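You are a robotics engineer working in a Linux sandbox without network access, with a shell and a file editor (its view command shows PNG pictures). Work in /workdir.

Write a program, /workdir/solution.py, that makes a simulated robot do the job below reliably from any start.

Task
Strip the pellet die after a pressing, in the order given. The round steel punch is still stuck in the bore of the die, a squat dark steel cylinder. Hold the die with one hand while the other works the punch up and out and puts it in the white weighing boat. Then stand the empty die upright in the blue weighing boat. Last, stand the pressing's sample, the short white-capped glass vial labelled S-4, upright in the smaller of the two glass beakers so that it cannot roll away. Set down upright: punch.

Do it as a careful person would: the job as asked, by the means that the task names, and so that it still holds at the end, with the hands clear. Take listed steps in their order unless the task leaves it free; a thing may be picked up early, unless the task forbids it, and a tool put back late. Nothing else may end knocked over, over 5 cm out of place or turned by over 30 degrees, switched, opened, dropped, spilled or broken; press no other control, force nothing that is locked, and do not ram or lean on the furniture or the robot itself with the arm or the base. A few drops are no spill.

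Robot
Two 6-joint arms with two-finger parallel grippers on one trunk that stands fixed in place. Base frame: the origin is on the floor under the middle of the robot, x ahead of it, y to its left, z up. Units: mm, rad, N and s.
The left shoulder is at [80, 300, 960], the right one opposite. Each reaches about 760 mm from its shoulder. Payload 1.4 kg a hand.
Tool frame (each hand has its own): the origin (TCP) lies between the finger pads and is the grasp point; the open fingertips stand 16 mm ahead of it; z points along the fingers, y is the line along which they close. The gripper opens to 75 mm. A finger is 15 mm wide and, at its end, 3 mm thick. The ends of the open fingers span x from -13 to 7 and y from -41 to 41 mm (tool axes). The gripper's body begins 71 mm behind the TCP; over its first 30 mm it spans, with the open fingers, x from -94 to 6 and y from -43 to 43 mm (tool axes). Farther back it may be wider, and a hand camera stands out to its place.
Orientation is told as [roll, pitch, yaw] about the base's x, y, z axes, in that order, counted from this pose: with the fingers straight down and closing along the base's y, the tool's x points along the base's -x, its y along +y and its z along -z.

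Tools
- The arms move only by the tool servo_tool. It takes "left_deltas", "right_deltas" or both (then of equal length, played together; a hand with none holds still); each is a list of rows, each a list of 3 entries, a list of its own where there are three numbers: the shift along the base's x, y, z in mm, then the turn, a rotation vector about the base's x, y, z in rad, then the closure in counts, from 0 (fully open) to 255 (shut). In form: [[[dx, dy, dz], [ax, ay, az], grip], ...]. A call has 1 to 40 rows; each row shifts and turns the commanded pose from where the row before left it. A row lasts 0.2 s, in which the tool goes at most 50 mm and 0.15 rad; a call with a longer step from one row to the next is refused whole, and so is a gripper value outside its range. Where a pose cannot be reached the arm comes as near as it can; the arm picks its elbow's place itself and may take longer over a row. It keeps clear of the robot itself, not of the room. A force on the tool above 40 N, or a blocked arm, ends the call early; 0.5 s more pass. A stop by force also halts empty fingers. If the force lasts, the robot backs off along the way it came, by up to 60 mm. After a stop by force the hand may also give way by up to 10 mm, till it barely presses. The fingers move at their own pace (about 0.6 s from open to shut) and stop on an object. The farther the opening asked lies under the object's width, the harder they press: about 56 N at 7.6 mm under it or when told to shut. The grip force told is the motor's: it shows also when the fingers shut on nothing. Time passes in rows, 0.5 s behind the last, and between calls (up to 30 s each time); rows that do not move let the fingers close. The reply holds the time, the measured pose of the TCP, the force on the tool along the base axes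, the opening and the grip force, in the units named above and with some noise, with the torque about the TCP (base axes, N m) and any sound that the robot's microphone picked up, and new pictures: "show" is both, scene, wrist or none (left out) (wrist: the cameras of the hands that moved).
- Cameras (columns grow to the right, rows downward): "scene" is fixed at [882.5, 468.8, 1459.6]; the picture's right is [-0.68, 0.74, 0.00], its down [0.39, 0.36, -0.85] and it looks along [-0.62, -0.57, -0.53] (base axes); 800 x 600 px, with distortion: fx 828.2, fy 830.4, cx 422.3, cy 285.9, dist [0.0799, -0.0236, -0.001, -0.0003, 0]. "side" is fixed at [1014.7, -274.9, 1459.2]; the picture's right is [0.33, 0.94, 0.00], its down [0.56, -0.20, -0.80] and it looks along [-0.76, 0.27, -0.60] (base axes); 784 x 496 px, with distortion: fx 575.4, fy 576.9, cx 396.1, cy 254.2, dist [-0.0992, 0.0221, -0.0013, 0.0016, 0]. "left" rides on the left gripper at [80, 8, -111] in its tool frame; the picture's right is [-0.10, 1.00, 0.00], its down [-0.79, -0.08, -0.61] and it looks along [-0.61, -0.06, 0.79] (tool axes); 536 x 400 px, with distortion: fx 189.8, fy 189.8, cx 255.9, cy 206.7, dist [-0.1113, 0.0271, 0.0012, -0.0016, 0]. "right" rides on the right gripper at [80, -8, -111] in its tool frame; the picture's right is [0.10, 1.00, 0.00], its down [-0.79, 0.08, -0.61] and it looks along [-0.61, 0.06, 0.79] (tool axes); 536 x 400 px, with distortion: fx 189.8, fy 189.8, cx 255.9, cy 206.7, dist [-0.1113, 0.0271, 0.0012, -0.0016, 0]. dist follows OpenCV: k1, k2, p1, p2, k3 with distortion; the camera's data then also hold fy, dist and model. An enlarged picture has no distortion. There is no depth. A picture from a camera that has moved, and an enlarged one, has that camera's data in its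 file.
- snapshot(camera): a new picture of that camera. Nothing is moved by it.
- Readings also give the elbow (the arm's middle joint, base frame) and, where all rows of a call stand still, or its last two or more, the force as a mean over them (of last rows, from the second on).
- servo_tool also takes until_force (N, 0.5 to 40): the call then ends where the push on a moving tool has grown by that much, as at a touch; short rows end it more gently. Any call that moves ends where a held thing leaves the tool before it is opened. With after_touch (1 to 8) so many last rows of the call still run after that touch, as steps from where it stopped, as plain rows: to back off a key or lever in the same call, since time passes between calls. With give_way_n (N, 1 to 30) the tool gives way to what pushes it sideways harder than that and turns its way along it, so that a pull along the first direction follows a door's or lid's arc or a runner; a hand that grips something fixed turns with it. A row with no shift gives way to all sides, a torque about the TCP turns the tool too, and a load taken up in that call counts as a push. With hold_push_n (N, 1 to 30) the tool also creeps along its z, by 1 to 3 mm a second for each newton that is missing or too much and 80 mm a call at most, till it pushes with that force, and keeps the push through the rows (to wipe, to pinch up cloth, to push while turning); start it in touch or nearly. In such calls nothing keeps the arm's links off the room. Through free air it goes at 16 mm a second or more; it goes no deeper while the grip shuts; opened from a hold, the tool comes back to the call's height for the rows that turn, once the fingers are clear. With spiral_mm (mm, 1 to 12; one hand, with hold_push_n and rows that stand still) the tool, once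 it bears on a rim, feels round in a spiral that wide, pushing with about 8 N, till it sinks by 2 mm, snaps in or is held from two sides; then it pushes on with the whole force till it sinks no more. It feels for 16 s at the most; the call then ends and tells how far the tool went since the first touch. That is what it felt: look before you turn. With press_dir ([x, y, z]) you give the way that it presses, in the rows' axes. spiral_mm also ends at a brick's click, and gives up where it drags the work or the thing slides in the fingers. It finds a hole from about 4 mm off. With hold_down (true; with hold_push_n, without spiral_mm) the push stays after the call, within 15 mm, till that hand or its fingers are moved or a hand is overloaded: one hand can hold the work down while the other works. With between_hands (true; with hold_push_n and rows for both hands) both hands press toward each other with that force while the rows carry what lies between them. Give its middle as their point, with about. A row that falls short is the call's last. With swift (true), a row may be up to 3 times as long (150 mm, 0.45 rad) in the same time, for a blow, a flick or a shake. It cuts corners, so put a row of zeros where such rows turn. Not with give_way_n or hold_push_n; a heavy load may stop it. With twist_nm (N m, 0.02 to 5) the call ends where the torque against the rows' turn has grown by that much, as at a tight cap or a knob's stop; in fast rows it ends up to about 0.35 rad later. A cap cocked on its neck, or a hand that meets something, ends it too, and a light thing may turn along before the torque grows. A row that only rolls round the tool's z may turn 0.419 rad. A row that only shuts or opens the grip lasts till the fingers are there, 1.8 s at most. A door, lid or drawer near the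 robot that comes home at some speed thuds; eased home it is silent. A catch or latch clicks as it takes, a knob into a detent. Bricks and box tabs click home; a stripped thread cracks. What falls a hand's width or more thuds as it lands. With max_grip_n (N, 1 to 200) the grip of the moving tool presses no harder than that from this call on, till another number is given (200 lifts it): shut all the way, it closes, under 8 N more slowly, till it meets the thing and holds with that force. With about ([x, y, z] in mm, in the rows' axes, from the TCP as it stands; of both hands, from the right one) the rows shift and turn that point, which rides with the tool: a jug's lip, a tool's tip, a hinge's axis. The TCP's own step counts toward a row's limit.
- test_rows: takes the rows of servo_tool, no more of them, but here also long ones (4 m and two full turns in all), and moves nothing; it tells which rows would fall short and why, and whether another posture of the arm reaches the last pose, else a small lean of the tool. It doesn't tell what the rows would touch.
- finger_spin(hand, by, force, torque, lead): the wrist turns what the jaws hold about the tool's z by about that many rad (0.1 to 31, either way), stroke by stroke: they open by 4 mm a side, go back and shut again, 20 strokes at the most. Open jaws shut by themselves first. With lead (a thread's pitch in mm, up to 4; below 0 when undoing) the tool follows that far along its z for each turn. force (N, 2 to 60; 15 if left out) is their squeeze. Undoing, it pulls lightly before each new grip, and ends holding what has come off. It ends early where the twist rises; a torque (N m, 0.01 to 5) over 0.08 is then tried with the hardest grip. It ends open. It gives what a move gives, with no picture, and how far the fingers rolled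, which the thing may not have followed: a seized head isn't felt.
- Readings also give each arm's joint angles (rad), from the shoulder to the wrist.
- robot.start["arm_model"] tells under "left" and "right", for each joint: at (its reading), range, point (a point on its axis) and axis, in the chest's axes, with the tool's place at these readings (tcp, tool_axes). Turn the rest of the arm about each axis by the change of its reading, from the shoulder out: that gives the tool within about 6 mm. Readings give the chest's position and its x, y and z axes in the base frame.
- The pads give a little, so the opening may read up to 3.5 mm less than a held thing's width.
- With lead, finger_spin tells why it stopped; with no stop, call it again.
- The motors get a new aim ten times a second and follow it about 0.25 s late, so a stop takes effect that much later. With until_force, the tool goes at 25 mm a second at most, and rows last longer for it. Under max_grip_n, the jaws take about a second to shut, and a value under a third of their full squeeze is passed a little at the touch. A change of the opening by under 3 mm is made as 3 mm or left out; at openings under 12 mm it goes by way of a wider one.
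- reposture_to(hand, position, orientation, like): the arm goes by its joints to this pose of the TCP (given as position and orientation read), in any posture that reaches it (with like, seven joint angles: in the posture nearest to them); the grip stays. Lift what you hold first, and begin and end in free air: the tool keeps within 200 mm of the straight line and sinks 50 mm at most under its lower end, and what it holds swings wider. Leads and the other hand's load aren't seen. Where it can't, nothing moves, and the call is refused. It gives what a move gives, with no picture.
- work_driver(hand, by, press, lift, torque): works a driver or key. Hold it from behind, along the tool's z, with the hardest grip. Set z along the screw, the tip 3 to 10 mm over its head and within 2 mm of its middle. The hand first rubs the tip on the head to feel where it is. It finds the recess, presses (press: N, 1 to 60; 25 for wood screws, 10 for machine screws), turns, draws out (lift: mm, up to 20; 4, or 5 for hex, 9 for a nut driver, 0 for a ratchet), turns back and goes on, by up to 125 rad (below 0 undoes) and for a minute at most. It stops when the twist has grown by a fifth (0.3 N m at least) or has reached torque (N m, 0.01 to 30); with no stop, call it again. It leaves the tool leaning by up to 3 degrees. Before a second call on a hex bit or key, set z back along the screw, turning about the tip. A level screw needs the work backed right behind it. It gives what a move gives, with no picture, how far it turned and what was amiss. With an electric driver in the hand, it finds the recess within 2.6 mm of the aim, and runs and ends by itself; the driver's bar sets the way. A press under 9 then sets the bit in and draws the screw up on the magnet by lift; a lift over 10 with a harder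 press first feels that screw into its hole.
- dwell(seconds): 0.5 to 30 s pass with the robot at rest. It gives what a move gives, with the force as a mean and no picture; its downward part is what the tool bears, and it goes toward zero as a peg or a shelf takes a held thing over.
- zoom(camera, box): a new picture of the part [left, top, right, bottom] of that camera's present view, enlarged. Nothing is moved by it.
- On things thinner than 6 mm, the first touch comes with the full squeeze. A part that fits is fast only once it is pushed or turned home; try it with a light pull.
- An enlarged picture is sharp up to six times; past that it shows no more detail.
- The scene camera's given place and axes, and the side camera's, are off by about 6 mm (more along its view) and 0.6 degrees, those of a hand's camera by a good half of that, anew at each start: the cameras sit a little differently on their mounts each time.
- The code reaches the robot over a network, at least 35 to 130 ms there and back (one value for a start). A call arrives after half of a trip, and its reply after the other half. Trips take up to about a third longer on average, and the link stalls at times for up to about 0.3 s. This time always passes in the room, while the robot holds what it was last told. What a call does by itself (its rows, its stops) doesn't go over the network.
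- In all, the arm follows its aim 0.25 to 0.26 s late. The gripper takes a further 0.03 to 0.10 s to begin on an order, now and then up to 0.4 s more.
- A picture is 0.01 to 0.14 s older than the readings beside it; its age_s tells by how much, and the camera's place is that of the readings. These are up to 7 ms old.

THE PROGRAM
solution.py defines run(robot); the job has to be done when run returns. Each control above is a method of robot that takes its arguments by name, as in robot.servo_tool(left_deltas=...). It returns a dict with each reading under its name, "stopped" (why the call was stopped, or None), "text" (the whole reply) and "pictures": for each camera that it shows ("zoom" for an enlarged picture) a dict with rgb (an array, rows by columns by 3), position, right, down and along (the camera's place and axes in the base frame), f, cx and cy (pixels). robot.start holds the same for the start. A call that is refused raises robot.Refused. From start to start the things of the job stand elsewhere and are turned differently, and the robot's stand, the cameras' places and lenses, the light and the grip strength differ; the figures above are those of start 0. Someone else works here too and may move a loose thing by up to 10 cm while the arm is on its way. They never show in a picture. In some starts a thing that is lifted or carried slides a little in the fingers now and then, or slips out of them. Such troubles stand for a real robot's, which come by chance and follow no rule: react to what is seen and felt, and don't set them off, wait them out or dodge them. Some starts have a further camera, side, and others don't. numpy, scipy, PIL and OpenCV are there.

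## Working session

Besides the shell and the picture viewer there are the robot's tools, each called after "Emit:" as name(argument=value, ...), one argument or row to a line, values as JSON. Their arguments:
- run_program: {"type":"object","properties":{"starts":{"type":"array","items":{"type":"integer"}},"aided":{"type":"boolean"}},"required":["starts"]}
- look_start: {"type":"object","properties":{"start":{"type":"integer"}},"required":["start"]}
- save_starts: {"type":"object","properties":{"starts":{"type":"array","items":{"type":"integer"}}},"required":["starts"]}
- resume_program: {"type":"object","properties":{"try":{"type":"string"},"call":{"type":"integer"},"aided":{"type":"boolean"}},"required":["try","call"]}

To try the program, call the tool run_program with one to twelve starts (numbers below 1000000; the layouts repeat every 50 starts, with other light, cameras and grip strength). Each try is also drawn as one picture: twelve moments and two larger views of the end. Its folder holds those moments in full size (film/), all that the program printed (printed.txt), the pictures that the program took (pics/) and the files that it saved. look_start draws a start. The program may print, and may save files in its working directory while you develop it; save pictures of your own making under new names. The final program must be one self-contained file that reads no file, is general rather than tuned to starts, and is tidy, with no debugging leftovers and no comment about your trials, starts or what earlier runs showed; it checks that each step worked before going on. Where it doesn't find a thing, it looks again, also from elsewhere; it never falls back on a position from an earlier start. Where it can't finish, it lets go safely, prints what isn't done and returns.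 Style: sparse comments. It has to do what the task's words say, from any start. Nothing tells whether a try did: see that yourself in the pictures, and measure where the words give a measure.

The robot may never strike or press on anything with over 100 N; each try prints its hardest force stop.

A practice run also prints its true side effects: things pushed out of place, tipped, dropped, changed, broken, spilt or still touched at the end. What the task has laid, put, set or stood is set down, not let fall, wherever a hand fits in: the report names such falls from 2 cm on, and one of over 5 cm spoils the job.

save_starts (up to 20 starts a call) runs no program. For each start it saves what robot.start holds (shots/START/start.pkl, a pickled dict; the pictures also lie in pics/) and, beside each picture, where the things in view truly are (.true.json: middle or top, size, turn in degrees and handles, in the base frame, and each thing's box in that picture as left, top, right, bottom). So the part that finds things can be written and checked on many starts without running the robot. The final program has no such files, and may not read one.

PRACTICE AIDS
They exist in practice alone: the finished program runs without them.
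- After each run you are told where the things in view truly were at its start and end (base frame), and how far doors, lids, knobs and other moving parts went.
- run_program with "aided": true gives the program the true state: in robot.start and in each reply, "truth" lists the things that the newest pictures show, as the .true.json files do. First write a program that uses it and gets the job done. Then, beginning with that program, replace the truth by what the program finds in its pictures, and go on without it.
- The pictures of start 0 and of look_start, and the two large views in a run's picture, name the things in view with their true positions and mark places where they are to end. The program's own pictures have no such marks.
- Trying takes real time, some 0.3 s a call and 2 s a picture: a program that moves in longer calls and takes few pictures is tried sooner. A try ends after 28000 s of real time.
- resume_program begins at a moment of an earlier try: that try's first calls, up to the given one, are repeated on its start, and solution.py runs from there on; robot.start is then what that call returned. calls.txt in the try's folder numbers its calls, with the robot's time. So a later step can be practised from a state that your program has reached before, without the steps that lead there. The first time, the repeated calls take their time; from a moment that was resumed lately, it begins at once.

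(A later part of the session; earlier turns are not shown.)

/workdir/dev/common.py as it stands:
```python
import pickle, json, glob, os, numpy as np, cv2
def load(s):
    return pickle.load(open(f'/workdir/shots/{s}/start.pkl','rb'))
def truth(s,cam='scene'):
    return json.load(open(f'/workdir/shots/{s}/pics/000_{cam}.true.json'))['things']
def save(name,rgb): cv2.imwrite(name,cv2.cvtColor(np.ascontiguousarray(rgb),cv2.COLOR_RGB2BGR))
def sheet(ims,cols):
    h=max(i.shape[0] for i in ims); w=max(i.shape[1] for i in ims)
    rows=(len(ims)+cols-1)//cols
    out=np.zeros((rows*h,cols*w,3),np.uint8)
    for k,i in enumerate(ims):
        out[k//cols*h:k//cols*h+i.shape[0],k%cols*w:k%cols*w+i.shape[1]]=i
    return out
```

View /workdir/dev/sheet0.png

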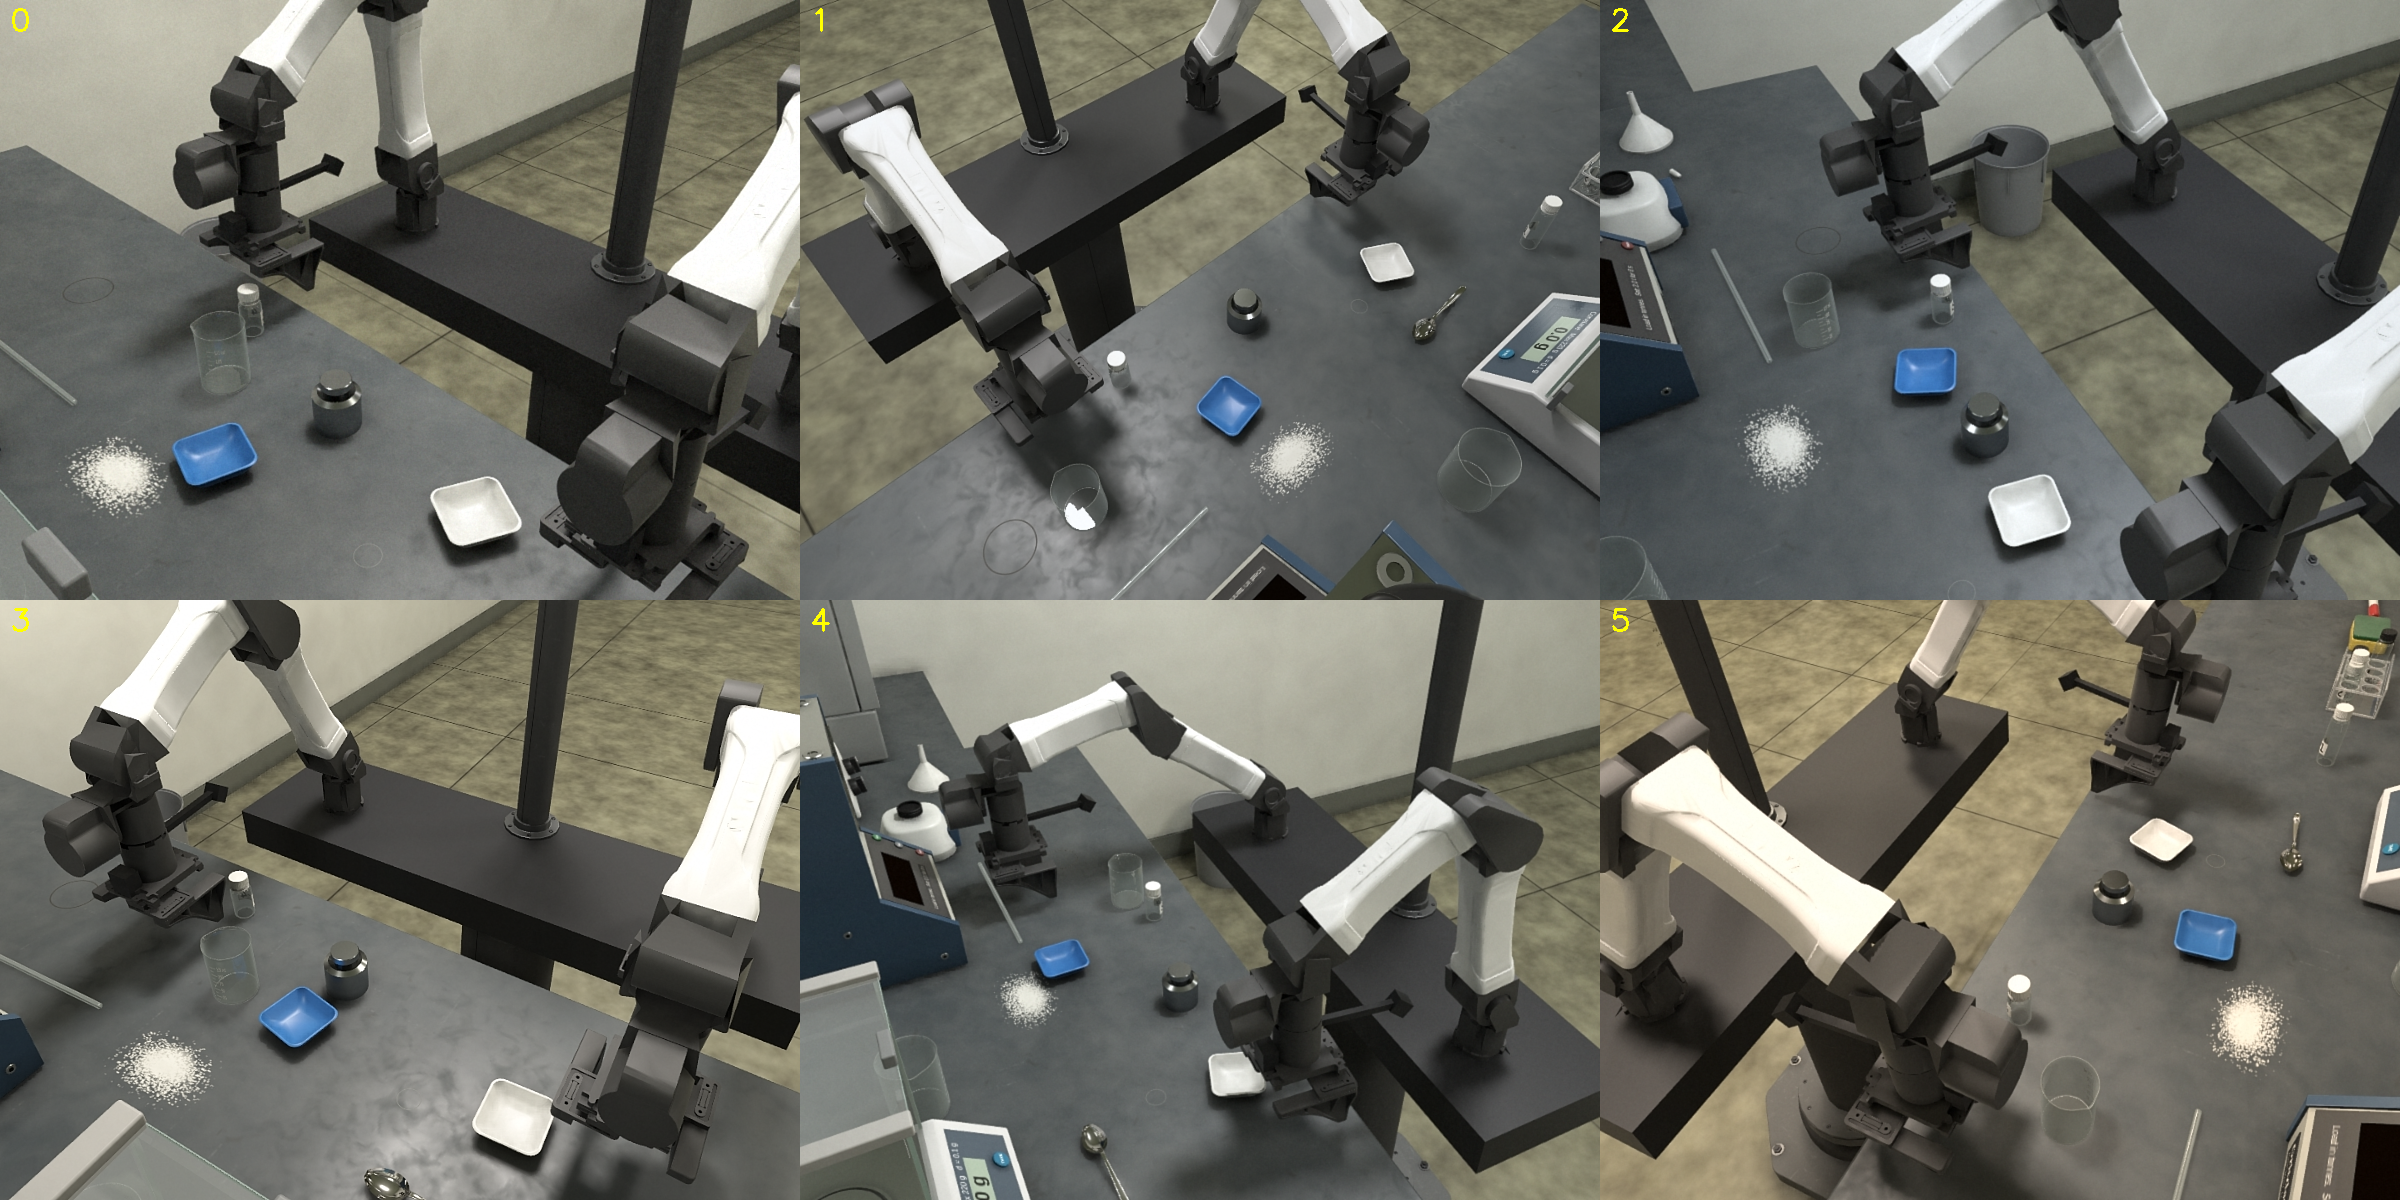

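View /workdir/dev/sheet1.png

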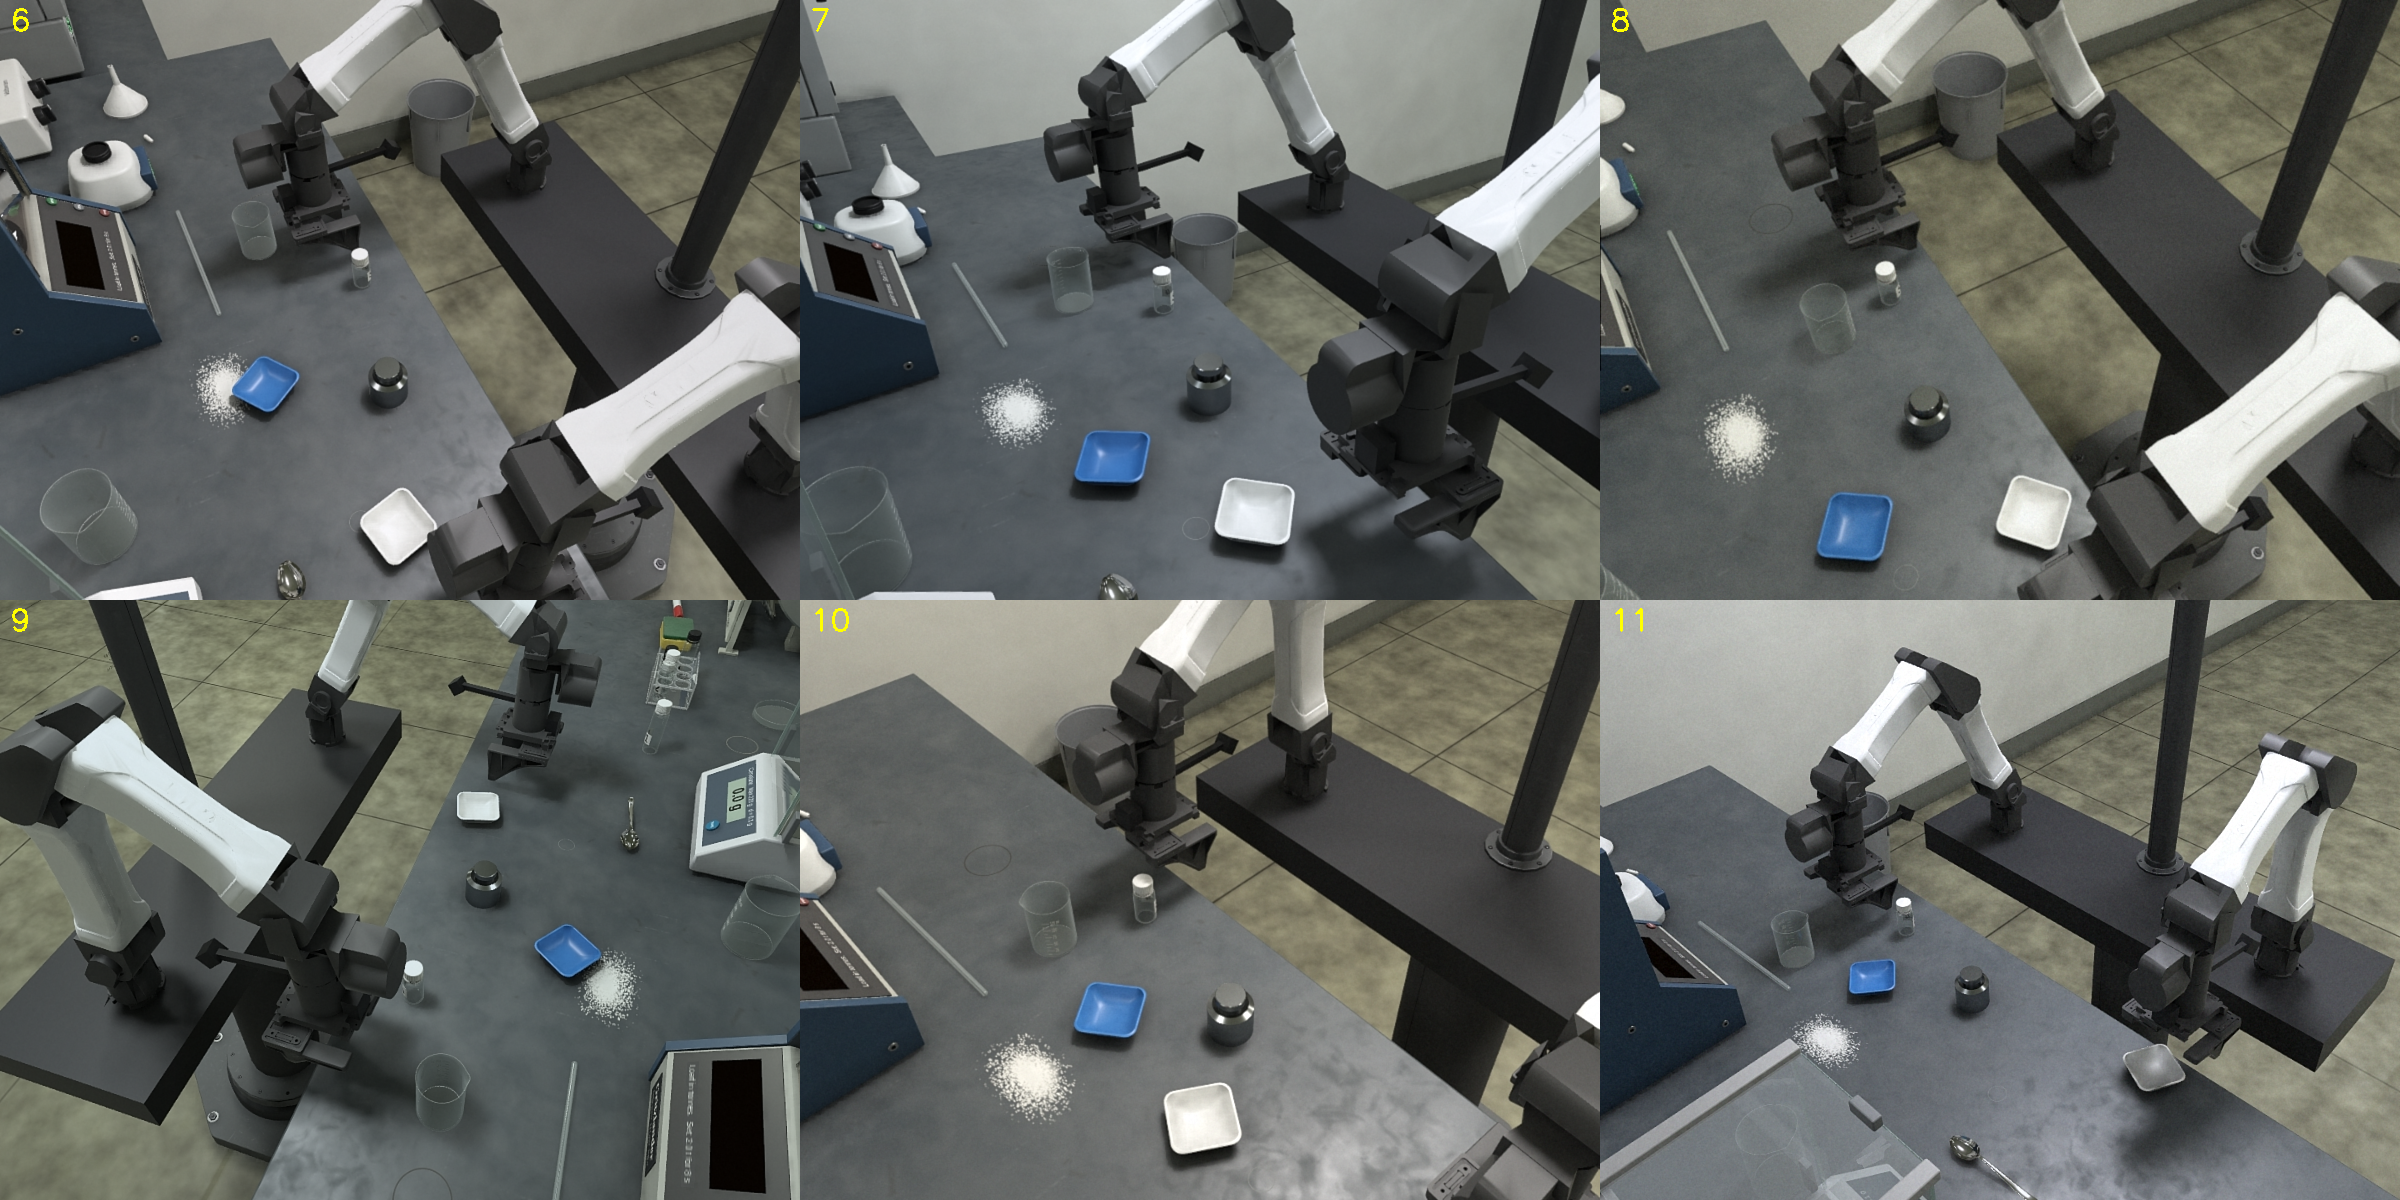

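```bash
cd /workdir; cat > solution.py <<'E'
import numpy as np, os, sys, pickle, time
def run(robot):
    print(os.getcwd(), os.listdir('.'), sys.version, os.path.exists('/workdir/dev/common.py'))
    print(robot.start.keys())
    print([m for m in dir(robot) if not m.startswith('_')])
    for cam,box in [('scene',[270,350,403,450]),('scene',[410,460,543,560]),('scene',[160,270,340,405]),('scene',[160,120,400,300]),('side',[540,140,740,280]),('side',[130,150,320,320]),('left',[160,160,360,310])]:
        r=robot.zoom(camera=cam,box=box)
        print(r['text'])
        print({k:(v if k!='rgb' else v.shape) for k,v in r['pictures']['zoom'].items()}, list(r.keys()))
    r=robot.test_rows(left_deltas=[[[0,0,100],[0,0,0],0],[[50,-300,0],[0,0,0],0],[[0,-300,-90],[0,0,0],0]])
    print(r)
    r=robot.servo_tool(left_deltas=[[[0,0,30],[0,0,0],0]]*4,right_deltas=[[[0,0,30],[0,0,0],0]]*4,show='both')
    print(r['text']); print(r['pictures'].keys()); print(r.get('truth'))
    r=robot.dwell(seconds=1)
    print(r['text'])
    r=robot.test_rows(left_deltas=[[[0,-250,0],[0,0,0],0],[[0,-30,0],[0,0,0],0]],right_deltas=[[[100,250,0],[0,0,0],0],[[0,30,0],[0,0,0],0]])
    print(r)
E
```

```text
(no output)
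```

Emit:
run_program(
  starts=[0],
  aided=true,
)

```text
start 0: the program ran to its end; ended at 4 s after 11 calls; force stops 0; side effects: none; picture: runs/003_start0/film.png
truly, at the start (base frame, mm): pellet die middle [450.0, -50.0, 880.0], turned -90.0 degrees; die punch middle [450.0, -50.0, 893.0], turned -90.0 degrees; weighing boat middle [457.0, 146.0, 870.0], turned 62.0 degrees; weighing boat middle [577.0, -89.0, 870.0], turned -108.0 degrees; vial middle [410.0, -250.0, 890.0], turned -90.0 degrees; small beaker middle [490.0, -196.0, 898.0], turned 132.0 degrees; vial cap middle [410.0, -250.0, 917.0], turned -90.0 degrees; tall vial middle [650.0, 400.0, 908.0], turned -90.0 degrees; vial cap middle [650.0, 400.0, 953.0], turned -90.0 degrees; teaspoon middle [640.0, 180.0, 867.0], turned -86.0 degrees; stirring rod middle [630.0, -400.0, 863.0], turned -88.0 degrees; tall vial middle [650.0, 577.0, 911.0], turned -80.0 degrees; vial cap middle [650.0, 577.0, 956.0], turned -80.0 degrees; balance tare button middle [752.0, 150.0, 917.0], slid to -0.0 (shut 0.0, open 2.0); vial middle [650.0, 608.0, 893.0], turned -88.0 degrees; vial cap middle [650.0, 608.0, 920.0], turned -88.0 degrees
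truly, at the end (base frame, mm): pellet die middle [450.0, -50.0, 880.0], turned -90.0 degrees; die punch middle [450.0, -50.0, 893.0], turned -90.0 degrees; weighing boat middle [457.0, 146.0, 870.0], turned 62.0 degrees; weighing boat middle [577.0, -89.0, 870.0], turned -108.0 degrees; vial middle [410.0, -250.0, 890.0], turned -90.0 degrees; small beaker middle [490.0, -196.0, 898.0], turned 132.0 degrees; vial cap middle [410.0, -250.0, 917.0], turned -90.0 degrees; vial cap middle [650.0, 400.0, 953.0], turned -90.0 degrees; tall vial middle [650.0, 400.0, 908.0], turned -90.0 degrees; teaspoon middle [640.0, 180.0, 867.0], turned -86.0 degrees; stirring rod middle [630.0, -400.0, 863.0], turned -88.0 degrees; vial cap middle [650.0, 577.0, 956.0], turned -80.0 degrees; tall vial middle [650.0, 577.0, 911.0], turned -80.0 degrees; balance tare button middle [752.0, 150.0, 917.0], slid to -0.0 (shut 0.0, open 2.0); vial cap middle [650.0, 608.0, 920.0], turned -88.0 degrees; vial middle [650.0, 608.0, 893.0], turned -88.0 degrees
truly, parts that move: balance tare button slides from 0 (shut) to 2 (open) mm: -0 at the start, -0 to -0 on the way, -0 at the end
 short by 80.0 mm and 0.0 rad; no clear posture reaches the last pose from here; it does with the tool turned by [0.192, -0.192, 0.0] rad about the base axes)', 'truth': [{'name': 'pellet die', 'centre': [450.0, -50.0, 880.0], 'size': [52.0, 52.0, 40.0], 'yaw': -90.0, 'tilt': 0, 'foot_top_z': [860.0, 900.0]}, {'name': 'die punch', 'centre': [450.0, -50.0, 893.0], 'size': [34.0, 34.0, 51.0], 'yaw': -90.0, 'tilt': 0, 'foot_top_z': [868.0, 919.0]}, {'name': 'weighing boat', 'centre': [457.0, 146.0, 870.0], 'size': [70.0, 70.0, 20.0], 'yaw': 62.0, 'tilt': 0, 'foot_top_z': [860.0, 880.0]}, {'name': 'weighing boat',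 'centre': [577.0, -89.0, 870.0], 'size': [70.0, 70.0, 20.0], 'yaw': -108.0, 'tilt': 0, 'foot_top_z': [860.0, 880.0]}, {'name': 'vial', 'centre': [410.0, -250.0, 890.0], 'size': [27.0, 27.0, 60.0], 'yaw': -90.0, 'tilt': 0, 'foot_top_z': [860.0, 920.0]}, {'name': 'small beaker', 'centre': [490.0, -196.0, 898.0], 'size': [60.0, 57.0, 76.0], 'yaw': 132.0, 'tilt': 0, 'foot_top_z': [860.0, 936.0]}, {'name': 'vial cap', 'centre': [410.0, -250.0, 917.0], 'size': [24.0, 24.0, 12.0], 'yaw': -90.0, 'tilt': 0, 'foot_top_z': [911.0, 923.0]}, {'name': 'vial cap', 'centre': [650.0, 400.0, 953.0], 'size': [24.0, 24.0, 12.0], 'yaw': -90.0, 'tilt': 0, 'foot_top_z': [947.0, 959.0]}, {'name': 'tall vial', 'centre': [650.0, 400.0, 908.0], 'size': [27.0, 27.0, 96.0], 'yaw': -90.0, 'tilt': 0, 'foot_top_z': [860.0, 956.0]}, {'name': 'teaspoon', 'centre': [640.0, 180.0, 867.0], 'size': [140.0, 29.0, 14.0], 'yaw': -86.0, 'tilt': 0, 'foot_top_z': [860.0, 874.0], 'handles': [[639.0, 199.0, 867.0]]}, {'name': 'stirring rod', 'centre': [630.0, -400.0, 863.0], 'size': [250.0, 7.0, 7.0], 'yaw': -88.0, 'tilt': 0, 'foot_top_z': [860.0, 867.0]}, {'name': 'vial cap', 'centre': [650.0, 577.0, 956.0], 'size': [24.0, 24.0, 12.0], 'yaw': -80.0, 'tilt': 0, 'foot_top_z': [950.0, 962.0]}, {'name': 'tall vial', 'centre': [650.0, 577.0, 911.0], 'size': [27.0, 27.0, 96.0], 'yaw': -80.0, 'tilt': 0, 'foot_top_z': [863.0, 959.0]}, {'name': 'balance tare button', 'centre': [752.0, 150.0, 917.0], 'handles': [[751.0, 150.0, 919.0]], 'moves': 'slides', 'axis': [0.62, 0.0, -0.79], 'now': -0.0, 'shut_open': [0.0, 2.0]}, {'name': 'vial cap', 'centre': [650.0, 608.0, 920.0], 'size': [24.0, 24.0, 12.0], 'yaw': -88.0, 'tilt': 0, 'foot_top_z': [914.0, 926.0]}, {'name': 'vial', 'centre': [650.0, 608.0, 893.0], 'size': [27.0, 27.0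, 60.0], 'yaw': -88.0, 'tilt': 0, 'foot_top_z': [863.0, 923.0]}], 'pictures': {}}
```

```bash
cd /workdir; ls runs/003_start0 runs/003_start0/*/; cut -c1-700 runs/003_start0/printed.txt | grep -v "^left_\|^right_\|^chest" | head -70; cat runs/003_start0/calls.txt
```

```text
runs/003_start0:
calls.txt
film
film.png
pics
printed.txt
solution.py

runs/003_start0/film/:
00_0s.png
01_0s.png
02_0s.png
03_2s.png
04_2s.png
05_2s.png
06_2s.png
07_2s.png
08_2s.png
09_4s.png
10_4s.png
11_4s.png

runs/003_start0/pics/:
000_left.json
000_left.png
000_right.json
000_right.png
000_scene.json
000_scene.png
000_side.json
000_side.png
001_zoom.json
001_zoom.png
002_zoom.json
002_zoom.png
003_zoom.json
003_zoom.png
004_zoom.json
004_zoom.png
005_zoom.json
005_zoom.png
006_zoom.json
006_zoom.png
007_zoom.json
007_zoom.png
009_left.json
009_left.png
009_right.json
009_right.png
009_scene.json
009_scene.png
/workdir/runs/003_start0 ['.link', 'solution.py', 'printed.txt', 'pics'] 3.13.15 (main, Aug  5 2026, 12:25:43) [GCC 15.3.0] True
dict_keys(['stopped', 'text', 'clock', 'left_position', 'left_orientation', 'left_force', 'left_moment', 'left_width', 'left_gripper_force', 'left_joint angles', 'left_elbow', 'right_position', 'right_orientation', 'right_force', 'right_moment', 'right_width', 'right_gripper_force', 'right_joint angles', 'right_elbow', 'chest position', 'chest axes', 'truth', 'pictures', 'arm_model'])
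['Refused', 'start']
6.03 times; it has an f, cx and cy of its own
{'position': array([ 882.5,  468.8, 1459.6]), 'right': array([-0.677,  0.736,  0.   ]), 'down': array([ 0.3893,  0.3582, -0.8486]), 'along': array([-0.6245, -0.5745, -0.529 ]), 'f': 4997.8, 'cx': 916.1, 'cy': -384.3, 'age_s': 0.113, 'rgb': (602, 800, 3)} ['stopped', 'text', '6.03 times; it has an f, cx and cy of its own', 'truth', 'pictures']
6.04 times; it has an f, cx and cy of its own
{'position': array([ 882.5,  468.8, 1459.6]), 'right': array([-0.677,  0.736,  0.   ]), 'down': array([ 0.3893,  0.3582, -0.8486]), 'along': array([-0.6245, -0.5745, -0.529 ]), 'f': 5004.2, 'cx': 74.0, 'cy': -1041.6, 'age_s': 0.126, 'rgb': (602, 800, 3)} ['stopped', 'text', '6.04 times; it has an f, cx and cy of its own', 'truth', 'pictures']
4.48 times; it has an f, cx and cy of its own
{'position': array([ 882.5,  468.8, 1459.6]), 'right': array([-0.677,  0.736,  0.   ]), 'down': array([ 0.3893,  0.3582, -0.8486]), 'along': array([-0.6245, -0.5745, -0.529 ]), 'f': 3707.0, 'cx': 1166.1, 'cy': 70.8, 'age_s': 0.129, 'rgb': (602, 800, 3)} ['stopped', 'text', '4.48 times; it has an f, cx and cy of its own', 'truth', 'pictures']
3.36 times; it has an f, cx and cy of its own
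{'position': array([ 882.5,  468.8, 1459.6]), 'right': array([-0.677,  0.736,  0.   ]), 'down': array([ 0.3893,  0.3582, -0.8486]), 'along': array([-0.6245, -0.5745, -0.529 ]), 'f': 2783.4, 'cx': 874.5, 'cy': 554.0, 'age_s': 0.109, 'rgb': (602, 800, 3)} ['stopped', 'text', '3.36 times; it has an f, cx and cy of its own', 'truth', 'pictures']
3.46 times; it has an f, cx and cy of its own
{'position': array([1014.7, -274.9, 1459.2]), 'right': array([0.3309, 0.9437, 0.    ]), 'down': array([ 0.5618, -0.197 , -0.8034]), 'along': array([-0.7582,  0.2659, -0.5954]), 'f': 1993.2, 'cx': -475.7, 'cy': 407.9, 'age_s': 0.127, 'rgb': (501, 784, 3)} ['stopped', 'text', '3.46 times; it has an f, cx and cy of its own', 'truth', 'pictures']
2.88 times; it has an f, cx and cy of its own
{'position': array([1014.7, -274.9, 1459.2]), 'right': array([0.3309, 0.9437, 0.    ]), 'down': array([ 0.5618, -0.197 , -0.8034]), 'along': array([-0.7582,  0.2659, -0.5954]), 'f': 1658.7, 'cx': 895.8, 'cy': 306.8, 'age_s': 0.12, 'rgb': (501, 784, 3)} ['stopped', 'text', '2.88 times; it has an f, cx and cy of its own', 'truth', 'pictures']
2.49 times; it has an f, cx and cy of its own
{'position': array([316.6, 307.7, 995.9]), 'right': array([1.080e-01, 9.941e-01, 9.000e-04]), 'down': array([ 0.785 , -0.0859,  0.6134]), 'along': array([ 0.6099, -0.0656, -0.7898]), 'f': 472.2, 'cx': 255.3, 'cy': 121.4, 'age_s': 0.119, 'rgb': (396, 536, 3)} ['stopped', 'text', '2.49 times; it has an f, cx and cy of its own', 'truth', 'pictures']
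{'stopped': None, 'text': 'left hand would fall short: row 2, 3 (row 2: joint 4 at its end (1 is at the shoulder); short by 163.0 mm and 0.0 rad; no clear posture reaches the last pose from here)', 'left hand would fall short': 'row 2, 3 (row 2: joint 4 at its end (1 is at the shoulder); short by 163.0 mm and 0.0 rad; no clear posture reaches the last pose from here)', 'truth': [{'name': 'pellet die', 'centre': [450.0, -50.0, 880.0], 'size': [52.0, 52.0, 40.0], 'yaw': -90.0, 'tilt': 0, 'foot_top_z': [860.0, 900.0]}, {'name': 'die punch', 'centre': [450.0, -50.0, 893.0], 'size': [34.0, 34.0, 51.0], 'yaw': -90.0, 'tilt': 0, 'foot_top_z': [868.0, 919.0]}, {'name': 'weighing boat', 'centre': [45
clock: 2.0
left joints allow a turn about the tool's z of: [2.094, -2.094]
right joints allow a turn about the tool's z of: [2.094, -2.094]
dict_keys(['scene', 'right', 'left'])
[{'name': 'pellet die', 'centre': [450.0, -50.0, 880.0], 'size': [52.0, 52.0, 40.0], 'yaw': -90.0, 'tilt': 0, 'foot_top_z': [860.0, 900.0]}, {'name': 'die punch', 'centre': [450.0, -50.0, 893.0], 'size': [34.0, 34.0, 51.0], 'yaw': -90.0, 'tilt': 0, 'foot_top_z': [868.0, 919.0]}, {'name': 'weighing boat', 'centre': [457.0, 146.0, 870.0], 'size': [70.0, 70.0, 20.0], 'yaw': 62.0, 'tilt': 0, 'foot_top_z': [860.0, 880.0]}, {'name': 'weighing boat', 'centre': [577.0, -89.0, 870.0], 'size': [70.0, 70.0, 20.0], 'yaw': -108.0, 'tilt': 0, 'foot_top_z': [860.0, 880.0]}, {'name': 'vial', 'centre': [410.0, -250.0, 890.0], 'size': [27.0, 27.0, 60.0], 'yaw': -90.0, 'tilt': 0, 'foot_top_z': [860.0, 920.0]},
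clock: 3.5
{'stopped': None, 'text': 'left hand would fall short: row 1, 2 (row 1: joint 4 at its end (1 is at the shoulder); short by 146.0 mm and 0.0 rad; no clear posture reaches the last pose from here; it does with the tool turned by [-0.262, 0.0, 0.0] rad about the base axes)\nright hand would fall short: row 1, 2 (row 1: joint 4 at its end (1 is at the shoulder); short by 80.0 mm and 0.0 rad; no clear posture reaches the last pose from here; it does with the tool turned by [0.192, -0.192, 0.0] rad about the base axes)', 'left hand would fall short': 'row 1, 2 (row 1: joint 4 at its end (1 is at the shoulder); short by 146.0 mm and 0.0 rad; no clear posture reaches the last pose from here; it doe
1 0.1 s zoom
2 0.2 s zoom
3 0.2 s zoom
4 0.3 s zoom
5 0.4 s zoom
6 0.5 s zoom
7 0.5 s zoom
8 0.6 s test_rows
9 2.0 s servo_tool
10 3.5 s dwell
11 3.6 s test_rows
```

```bash
cd /workdir; grep -A24 "^clock" runs/003_start0/printed.txt | cut -c1-200; cd dev; python3 -c "
from common import *
ims=[cv2.imread(f'/workdir/runs/003_start0/pics/00{i}_zoom.png')[:,:,::-1] for i in range(1,7)]
save('a.png',sheet(ims,3))"
```

```text
clock: 2.0
left_position: [396.0, 298.3, 1003.8]
left_orientation: [0.002, 0.002, -0.01]
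left_force: [-5.8, -1.0, -3.2]
left_moment: [0.01, -0.05, -0.02]
left_width: 74.9
left_gripper_force: 0.0
left_joint angles: [0.007, 0.44, 0.0, 1.192, 1.513, 1.573, -0.005]
left_elbow: [192.0, 299.0, 1199.0]
right_position: [305.1, -299.8, 999.9]
right_orientation: [0.007, 0.007, 0.0]
right_force: [-2.7, -0.1, -3.6]
right_moment: [-0.01, -0.05, 0.03]
right_width: 74.9
right_gripper_force: 0.1
right_joint angles: [-0.003, 0.072, 0.0, 1.674, 1.403, 1.564, -0.003]
right_elbow: [99.0, -300.0, 1222.9]
left joints allow a turn about the tool's z of: [2.094, -2.094]
right joints allow a turn about the tool's z of: [2.094, -2.094]
chest position: [0.2, 0.0, 960.3]
chest axes: [[1.0, 0.0, 0.0], [0.0, 1.0, 0.0], [0.0, 0.0, 1.0]]
dict_keys(['scene', 'right', 'left'])
[{'name': 'pellet die', 'centre': [450.0, -50.0, 880.0], 'size': [52.0, 52.0, 40.0], 'yaw': -90.0, 'tilt': 0, 'foot_top_z': [860.0, 900.0]}, {'name': 'die punch', 'centre': [450.0, -50.0, 893.0], 'siz
clock: 3.5
left_position: [396.1, 298.4, 1004.0]
left_orientation: [0.002, 0.002, -0.01]
left_force: [-2.1, -1.0, -2.2]
left_mean force: [-2.71, -0.09, -2.1]
left_moment: [0.01, -0.02, 0.0]
left_width: 74.9
left_gripper_force: 0.0
left_joint angles: [0.007, 0.438, 0.0, 1.192, 1.511, 1.573, -0.005]
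left_elbow: [192.0, 299.0, 1199.0]
right_position: [305.6, -299.7, 1000.3]
right_orientation: [0.007, 0.004, 0.0]
right_force: [-2.1, 0.1, -1.8]
right_mean force: [-1.42, -0.16, -2.32]
right_moment: [0.03, -0.03, 0.0]
right_width: 74.9
right_gripper_force: 0.0
right_joint angles: [-0.003, 0.072, 0.0, 1.672, 1.401, 1.564, -0.003]
right_elbow: [99.0, -300.0, 1222.9]
chest position: [0.2, 0.0, 960.3]
chest axes: [[1.0, 0.0, 0.0], [0.0, 1.0, 0.0], [0.0, 0.0, 1.0]]
{'stopped': None, 'text': 'left hand would fall short: row 1, 2 (row 1: joint 4 at its end (1 is at the shoulder); short by 146.0 mm and 0.0 rad; no clear posture reaches the last pose from here; it d
```

View /workdir/dev/a.png

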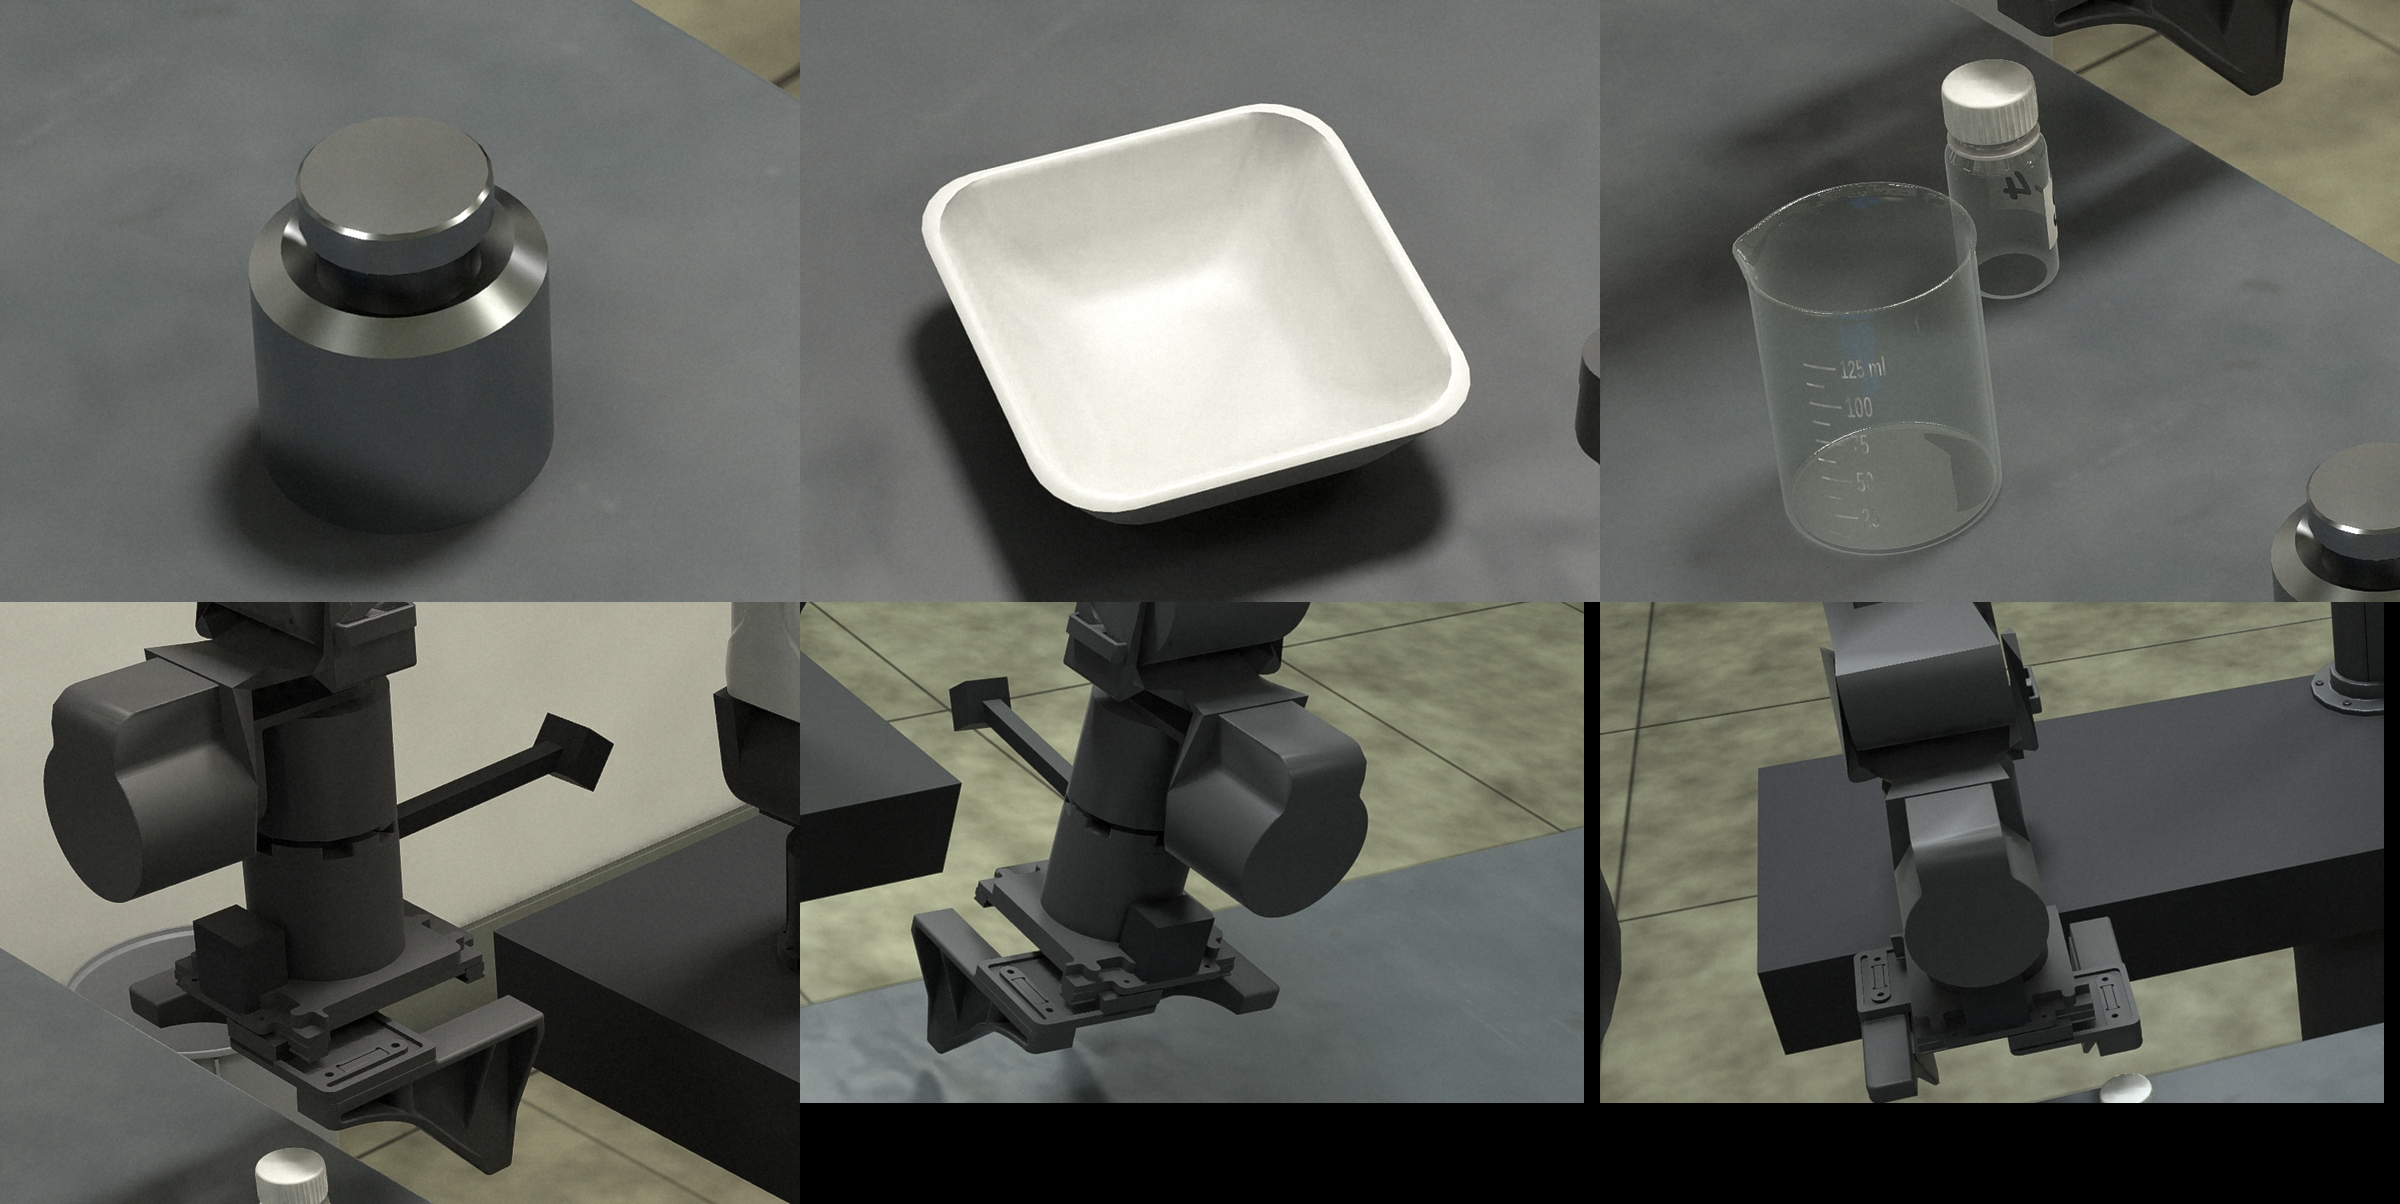

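View /workdir/runs/003_start0/pics/007_zoom.png

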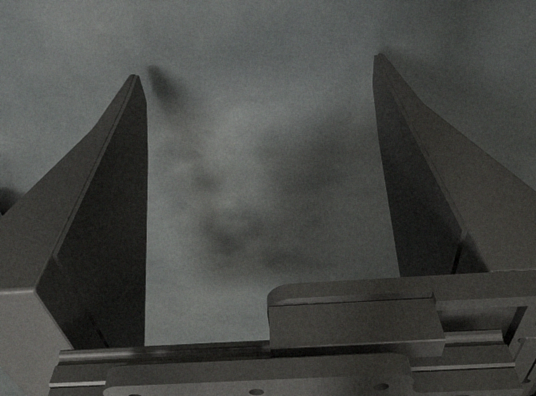

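```bash
cd /workdir/dev; cat > kin0.py <<'E'
from common import *
from scipy.spatial.transform import Rotation as Rot
def fk(m,q):
    R=np.eye(3); t=np.zeros(3)
    for i in range(7):
        a=np.array(m['axis'][i],float)
        if not a.any(): continue
        a/=np.linalg.norm(a); p=np.array(m['point'][i])
        Ri=Rot.from_rotvec(a*(q[i]-m['at'][i])).as_matrix()
        t=t+R@(p-Ri@p); R=R@Ri
    return R@np.array(m['tcp'])+t, R@np.array(m['tool_axes']).T
if __name__=='__main__':
  np.set_printoptions(precision=3,suppress=True)
  for s in range(6):
    d=load(s)
    for h in ('left','right'):
        m=d['arm_model'][h]; P=np.array(m['point']); A=np.array(m['axis']); T=np.array(m['tool_axes']); tcp=np.array(m['tcp'])
        print(s,h,'up',np.linalg.norm(P[3]-P[1]).round(1),'fore',np.linalg.norm(P[4]-P[3]).round(1),'j4',T@(P[4]-tcp),'j5',T@(P[5]-tcp),'j6',T@(P[6]-tcp), 'q',np.array(m['at']), 'ang', np.arctan2(P[3,0]-P[1,0],P[3,2]-P[1,2]).round(4), np.arctan2(P[4,0]-P[3,0],P[4,2]-P[3,2]).round(4))
        print(fk(m,[0,0,0,np.pi/2,np.pi/2,np.pi/2,0])[0],fk(m,[0,0,0,np.pi/2,np.pi/2,np.pi/2,0])[1].ravel())
E
python3 kin0.py; python3 -c "
from common import *
for s in range(40):
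    d=load(s)
    print(s,[(c,d['pictures'][c]['rgb'].shape[:2],d['pictures'][c]['f']) for c in d['pictures']], d['pictures']['side']['position'])
" | head -12
```

```text
0 left up 264.0 fore 252.3 j4 [ -44.017    0.057 -240.244] j5 [ -83.519    0.166 -166.293] j6 [ -43.973   -0.017 -130.944] q [ 0.006  0.465  0.     1.63   1.046  1.572 -0.004] ang 0.465 1.8548
[281.056 300.016  83.748] [-1. -0.  0. -0.  1. -0. -0.  0. -1.]
0 right up 264.0 fore 252.3 j4 [ -43.997    0.561 -240.282] j5 [ -83.582   -0.176 -166.268] j6 [ -44.08    -0.004 -130.98 ] q [-0.004  0.139  0.     2.066  0.934  1.564 -0.004] ang 0.1387 1.9651
[ 280.978 -300.031   83.756] [-1. -0.  0. -0.  1.  0. -0.  0. -1.]
1 left up 264.0 fore 252.3 j4 [ -44.055    0.537 -240.253] j5 [ -83.51     0.159 -166.211] j6 [ -43.996    0.012 -130.947] q [ 0.005  0.465  0.     1.623  1.047  1.578 -0.004] ang 0.465 1.8483
[280.959 299.98   83.759] [-1.  0. -0.  0.  1. -0.  0. -0. -1.]
1 right up 264.0 fore 252.2 j4 [ -43.988    0.431 -240.326] j5 [ -83.501   -0.223 -166.363] j6 [ -43.966   -0.025 -131.02 ] q [-0.004  0.465  0.     1.627  1.043  1.565 -0.004] ang 0.465 1.852
[ 281.002 -299.969   83.652] [-1.  0. -0.  0.  1. -0.  0. -0. -1.]
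2 left up 264.0 fore 252.3 j4 [ -44.008    0.591 -240.248] j5 [ -83.468    0.174 -166.259] j6 [ -44.007    0.018 -131.031] q [-0.003  0.462  0.     1.613  1.085  1.579 -0.003] ang 0.4616 1.8351
[280.999 299.981  83.693] [-1.  0. -0. -0.  1.  0.  0.  0. -1.]
2 right up 264.0 fore 252.2 j4 [ -43.986   -0.461 -240.289] j5 [ -83.5     -0.236 -166.31 ] j6 [ -44.074   -0.006 -130.982] q [-0.005  0.466  0.     1.625  1.039  1.577 -0.006] ang 0.4658 1.8508
[ 280.969 -299.942   83.686] [-1.  0. -0.  0.  1. -0.  0.  0. -1.]
3 left up 264.0 fore 252.2 j4 [ -44.005   -0.686 -240.271] j5 [ -83.553    0.232 -166.281] j6 [ -44.085   -0.046 -130.973] q [-0.006  0.465  0.     1.625  1.045  1.562 -0.006] ang 0.4647 1.8495
[281.011 300.018  83.657] [-1. -0.  0. -0.  1.  0. -0.  0. -1.]
3 right up 263.9 fore 252.3 j4 [ -43.985   -0.256 -240.334] j5 [ -83.467    0.168 -166.372] j6 [ -44.01     0.058 -131.033] q [0.005 0.468 0.    1.627 1.046 1.576 0.005] ang 0.4677 1.8541
[ 281.016 -300.028   83.664] [-1. -0.  0. -0.  1.  0. -0.  0. -1.]
4 left up 264.0 fore 252.2 j4 [ -43.925    0.862 -240.28 ] j5 [ -83.471    0.207 -166.285] j6 [ -43.9     0.09 -130.98] q [ 0.008  0.139  0.     2.065  0.93   1.582 -0.003] ang 0.1387 1.9638
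[281.061 299.955  83.752] [-1.  0.  0.  0.  1. -0. -0. -0. -1.]
4 right up 264.0 fore 252.2 j4 [ -43.968   -0.607 -240.278] j5 [ -83.417   -0.256 -166.249] j6 [ -43.992   -0.087 -130.976] q [-0.004  0.912  0.     0.89   1.339  1.578 -0.004] ang 0.9121 1.5621
[ 281.023 -299.948   83.746] [-1.  0.  0.  0.  1.  0. -0.  0. -1.]
5 left up 264.0 fore 252.2 j4 [ -44.02    -0.412 -240.354] j5 [ -83.485    0.175 -166.319] j6 [ -43.975   -0.022 -131.049] q [-0.005  0.465  0.     1.627  1.043  1.565 -0.004] ang 0.4655 1.852
[280.993 300.016  83.663] [-1.  0. -0. -0.  1. -0.  0. -0. -1.]
5 right up 264.0 fore 252.3 j4 [ -44.03    -0.187 -240.307] j5 [ -83.467   -0.199 -166.319] j6 [ -43.989   -0.016 -131.006] q [-0.004  0.466  0.     1.628  1.045  1.574 -0.005] ang 0.4658 1.8541
[ 280.988 -299.99    83.695] [-1. -0. -0. -0.  1.  0.  0.  0. -1.]
0 [('scene', (600, 800), 828.2), ('right', (400, 536), 189.8), ('left', (400, 536), 189.8), ('side', (496, 784), 575.4)] [1014.7 -274.9 1459.2]
1 [('scene', (600, 800), 646.0), ('right', (400, 536), 189.8), ('left', (400, 536), 189.8), ('side', (496, 784), 487.5)] [ 722.3  350.9 1733. ]
2 [('scene', (600, 800), 828.2), ('right', (400, 536), 189.8), ('left', (400, 536), 189.8), ('side', (496, 784), 616.1)] [1271.2  215.9 1830.5]
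3 [('scene', (600, 800), 705.9), ('right', (400, 536), 189.8), ('left', (400, 536), 189.8), ('side', (496, 784), 616.1)] [-243.8  934.1 2140.5]
4 [('scene', (600, 800), 828.2), ('right', (400, 536), 189.8), ('left', (400, 536), 189.8), ('side', (496, 784), 616.1)] [1245.9  346.5 1702.7]
5 [('scene', (600, 800), 696.7), ('right', (400, 536), 189.8), ('left', (400, 536), 189.8), ('side', (496, 784), 616.1)] [ 814.6  873.6 1670. ]
6 [('scene', (600, 800), 691.4), ('right', (400, 536), 189.8), ('left', (400, 536), 189.8), ('side', (496, 784), 616.1)] [1247.8  310.6 1796.9]
7 [('scene', (600, 800), 699.8), ('right', (400, 536), 189.8), ('left', (400, 536), 189.8), ('side', (496, 784), 616.1)] [1204.7  195.7 1874.9]
8 [('scene', (600, 800), 748.7), ('right', (400, 536), 189.8), ('left', (400, 536), 189.8), ('side', (496, 784), 546.8)] [ 773.3 -354.1 1663.1]
9 [('scene', (600, 800), 639.4), ('right', (400, 536), 189.8), ('left', (400, 536), 189.8), ('side', (496, 784), 616.1)] [1135.5 -968.4 2065.8]
10 [('scene', (600, 800), 828.2), ('right', (400, 536), 189.8), ('left', (400, 536), 189.8), ('side', (496, 784), 616.1)] [ 133.9  777.8 1866.1]
11 [('scene', (600, 800), 828.2), ('right', (400, 536), 189.8), ('left', (400, 536), 189.8), ('side', (496, 784), 454.0)] [ 769.2 -401.7 1687.3]
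```

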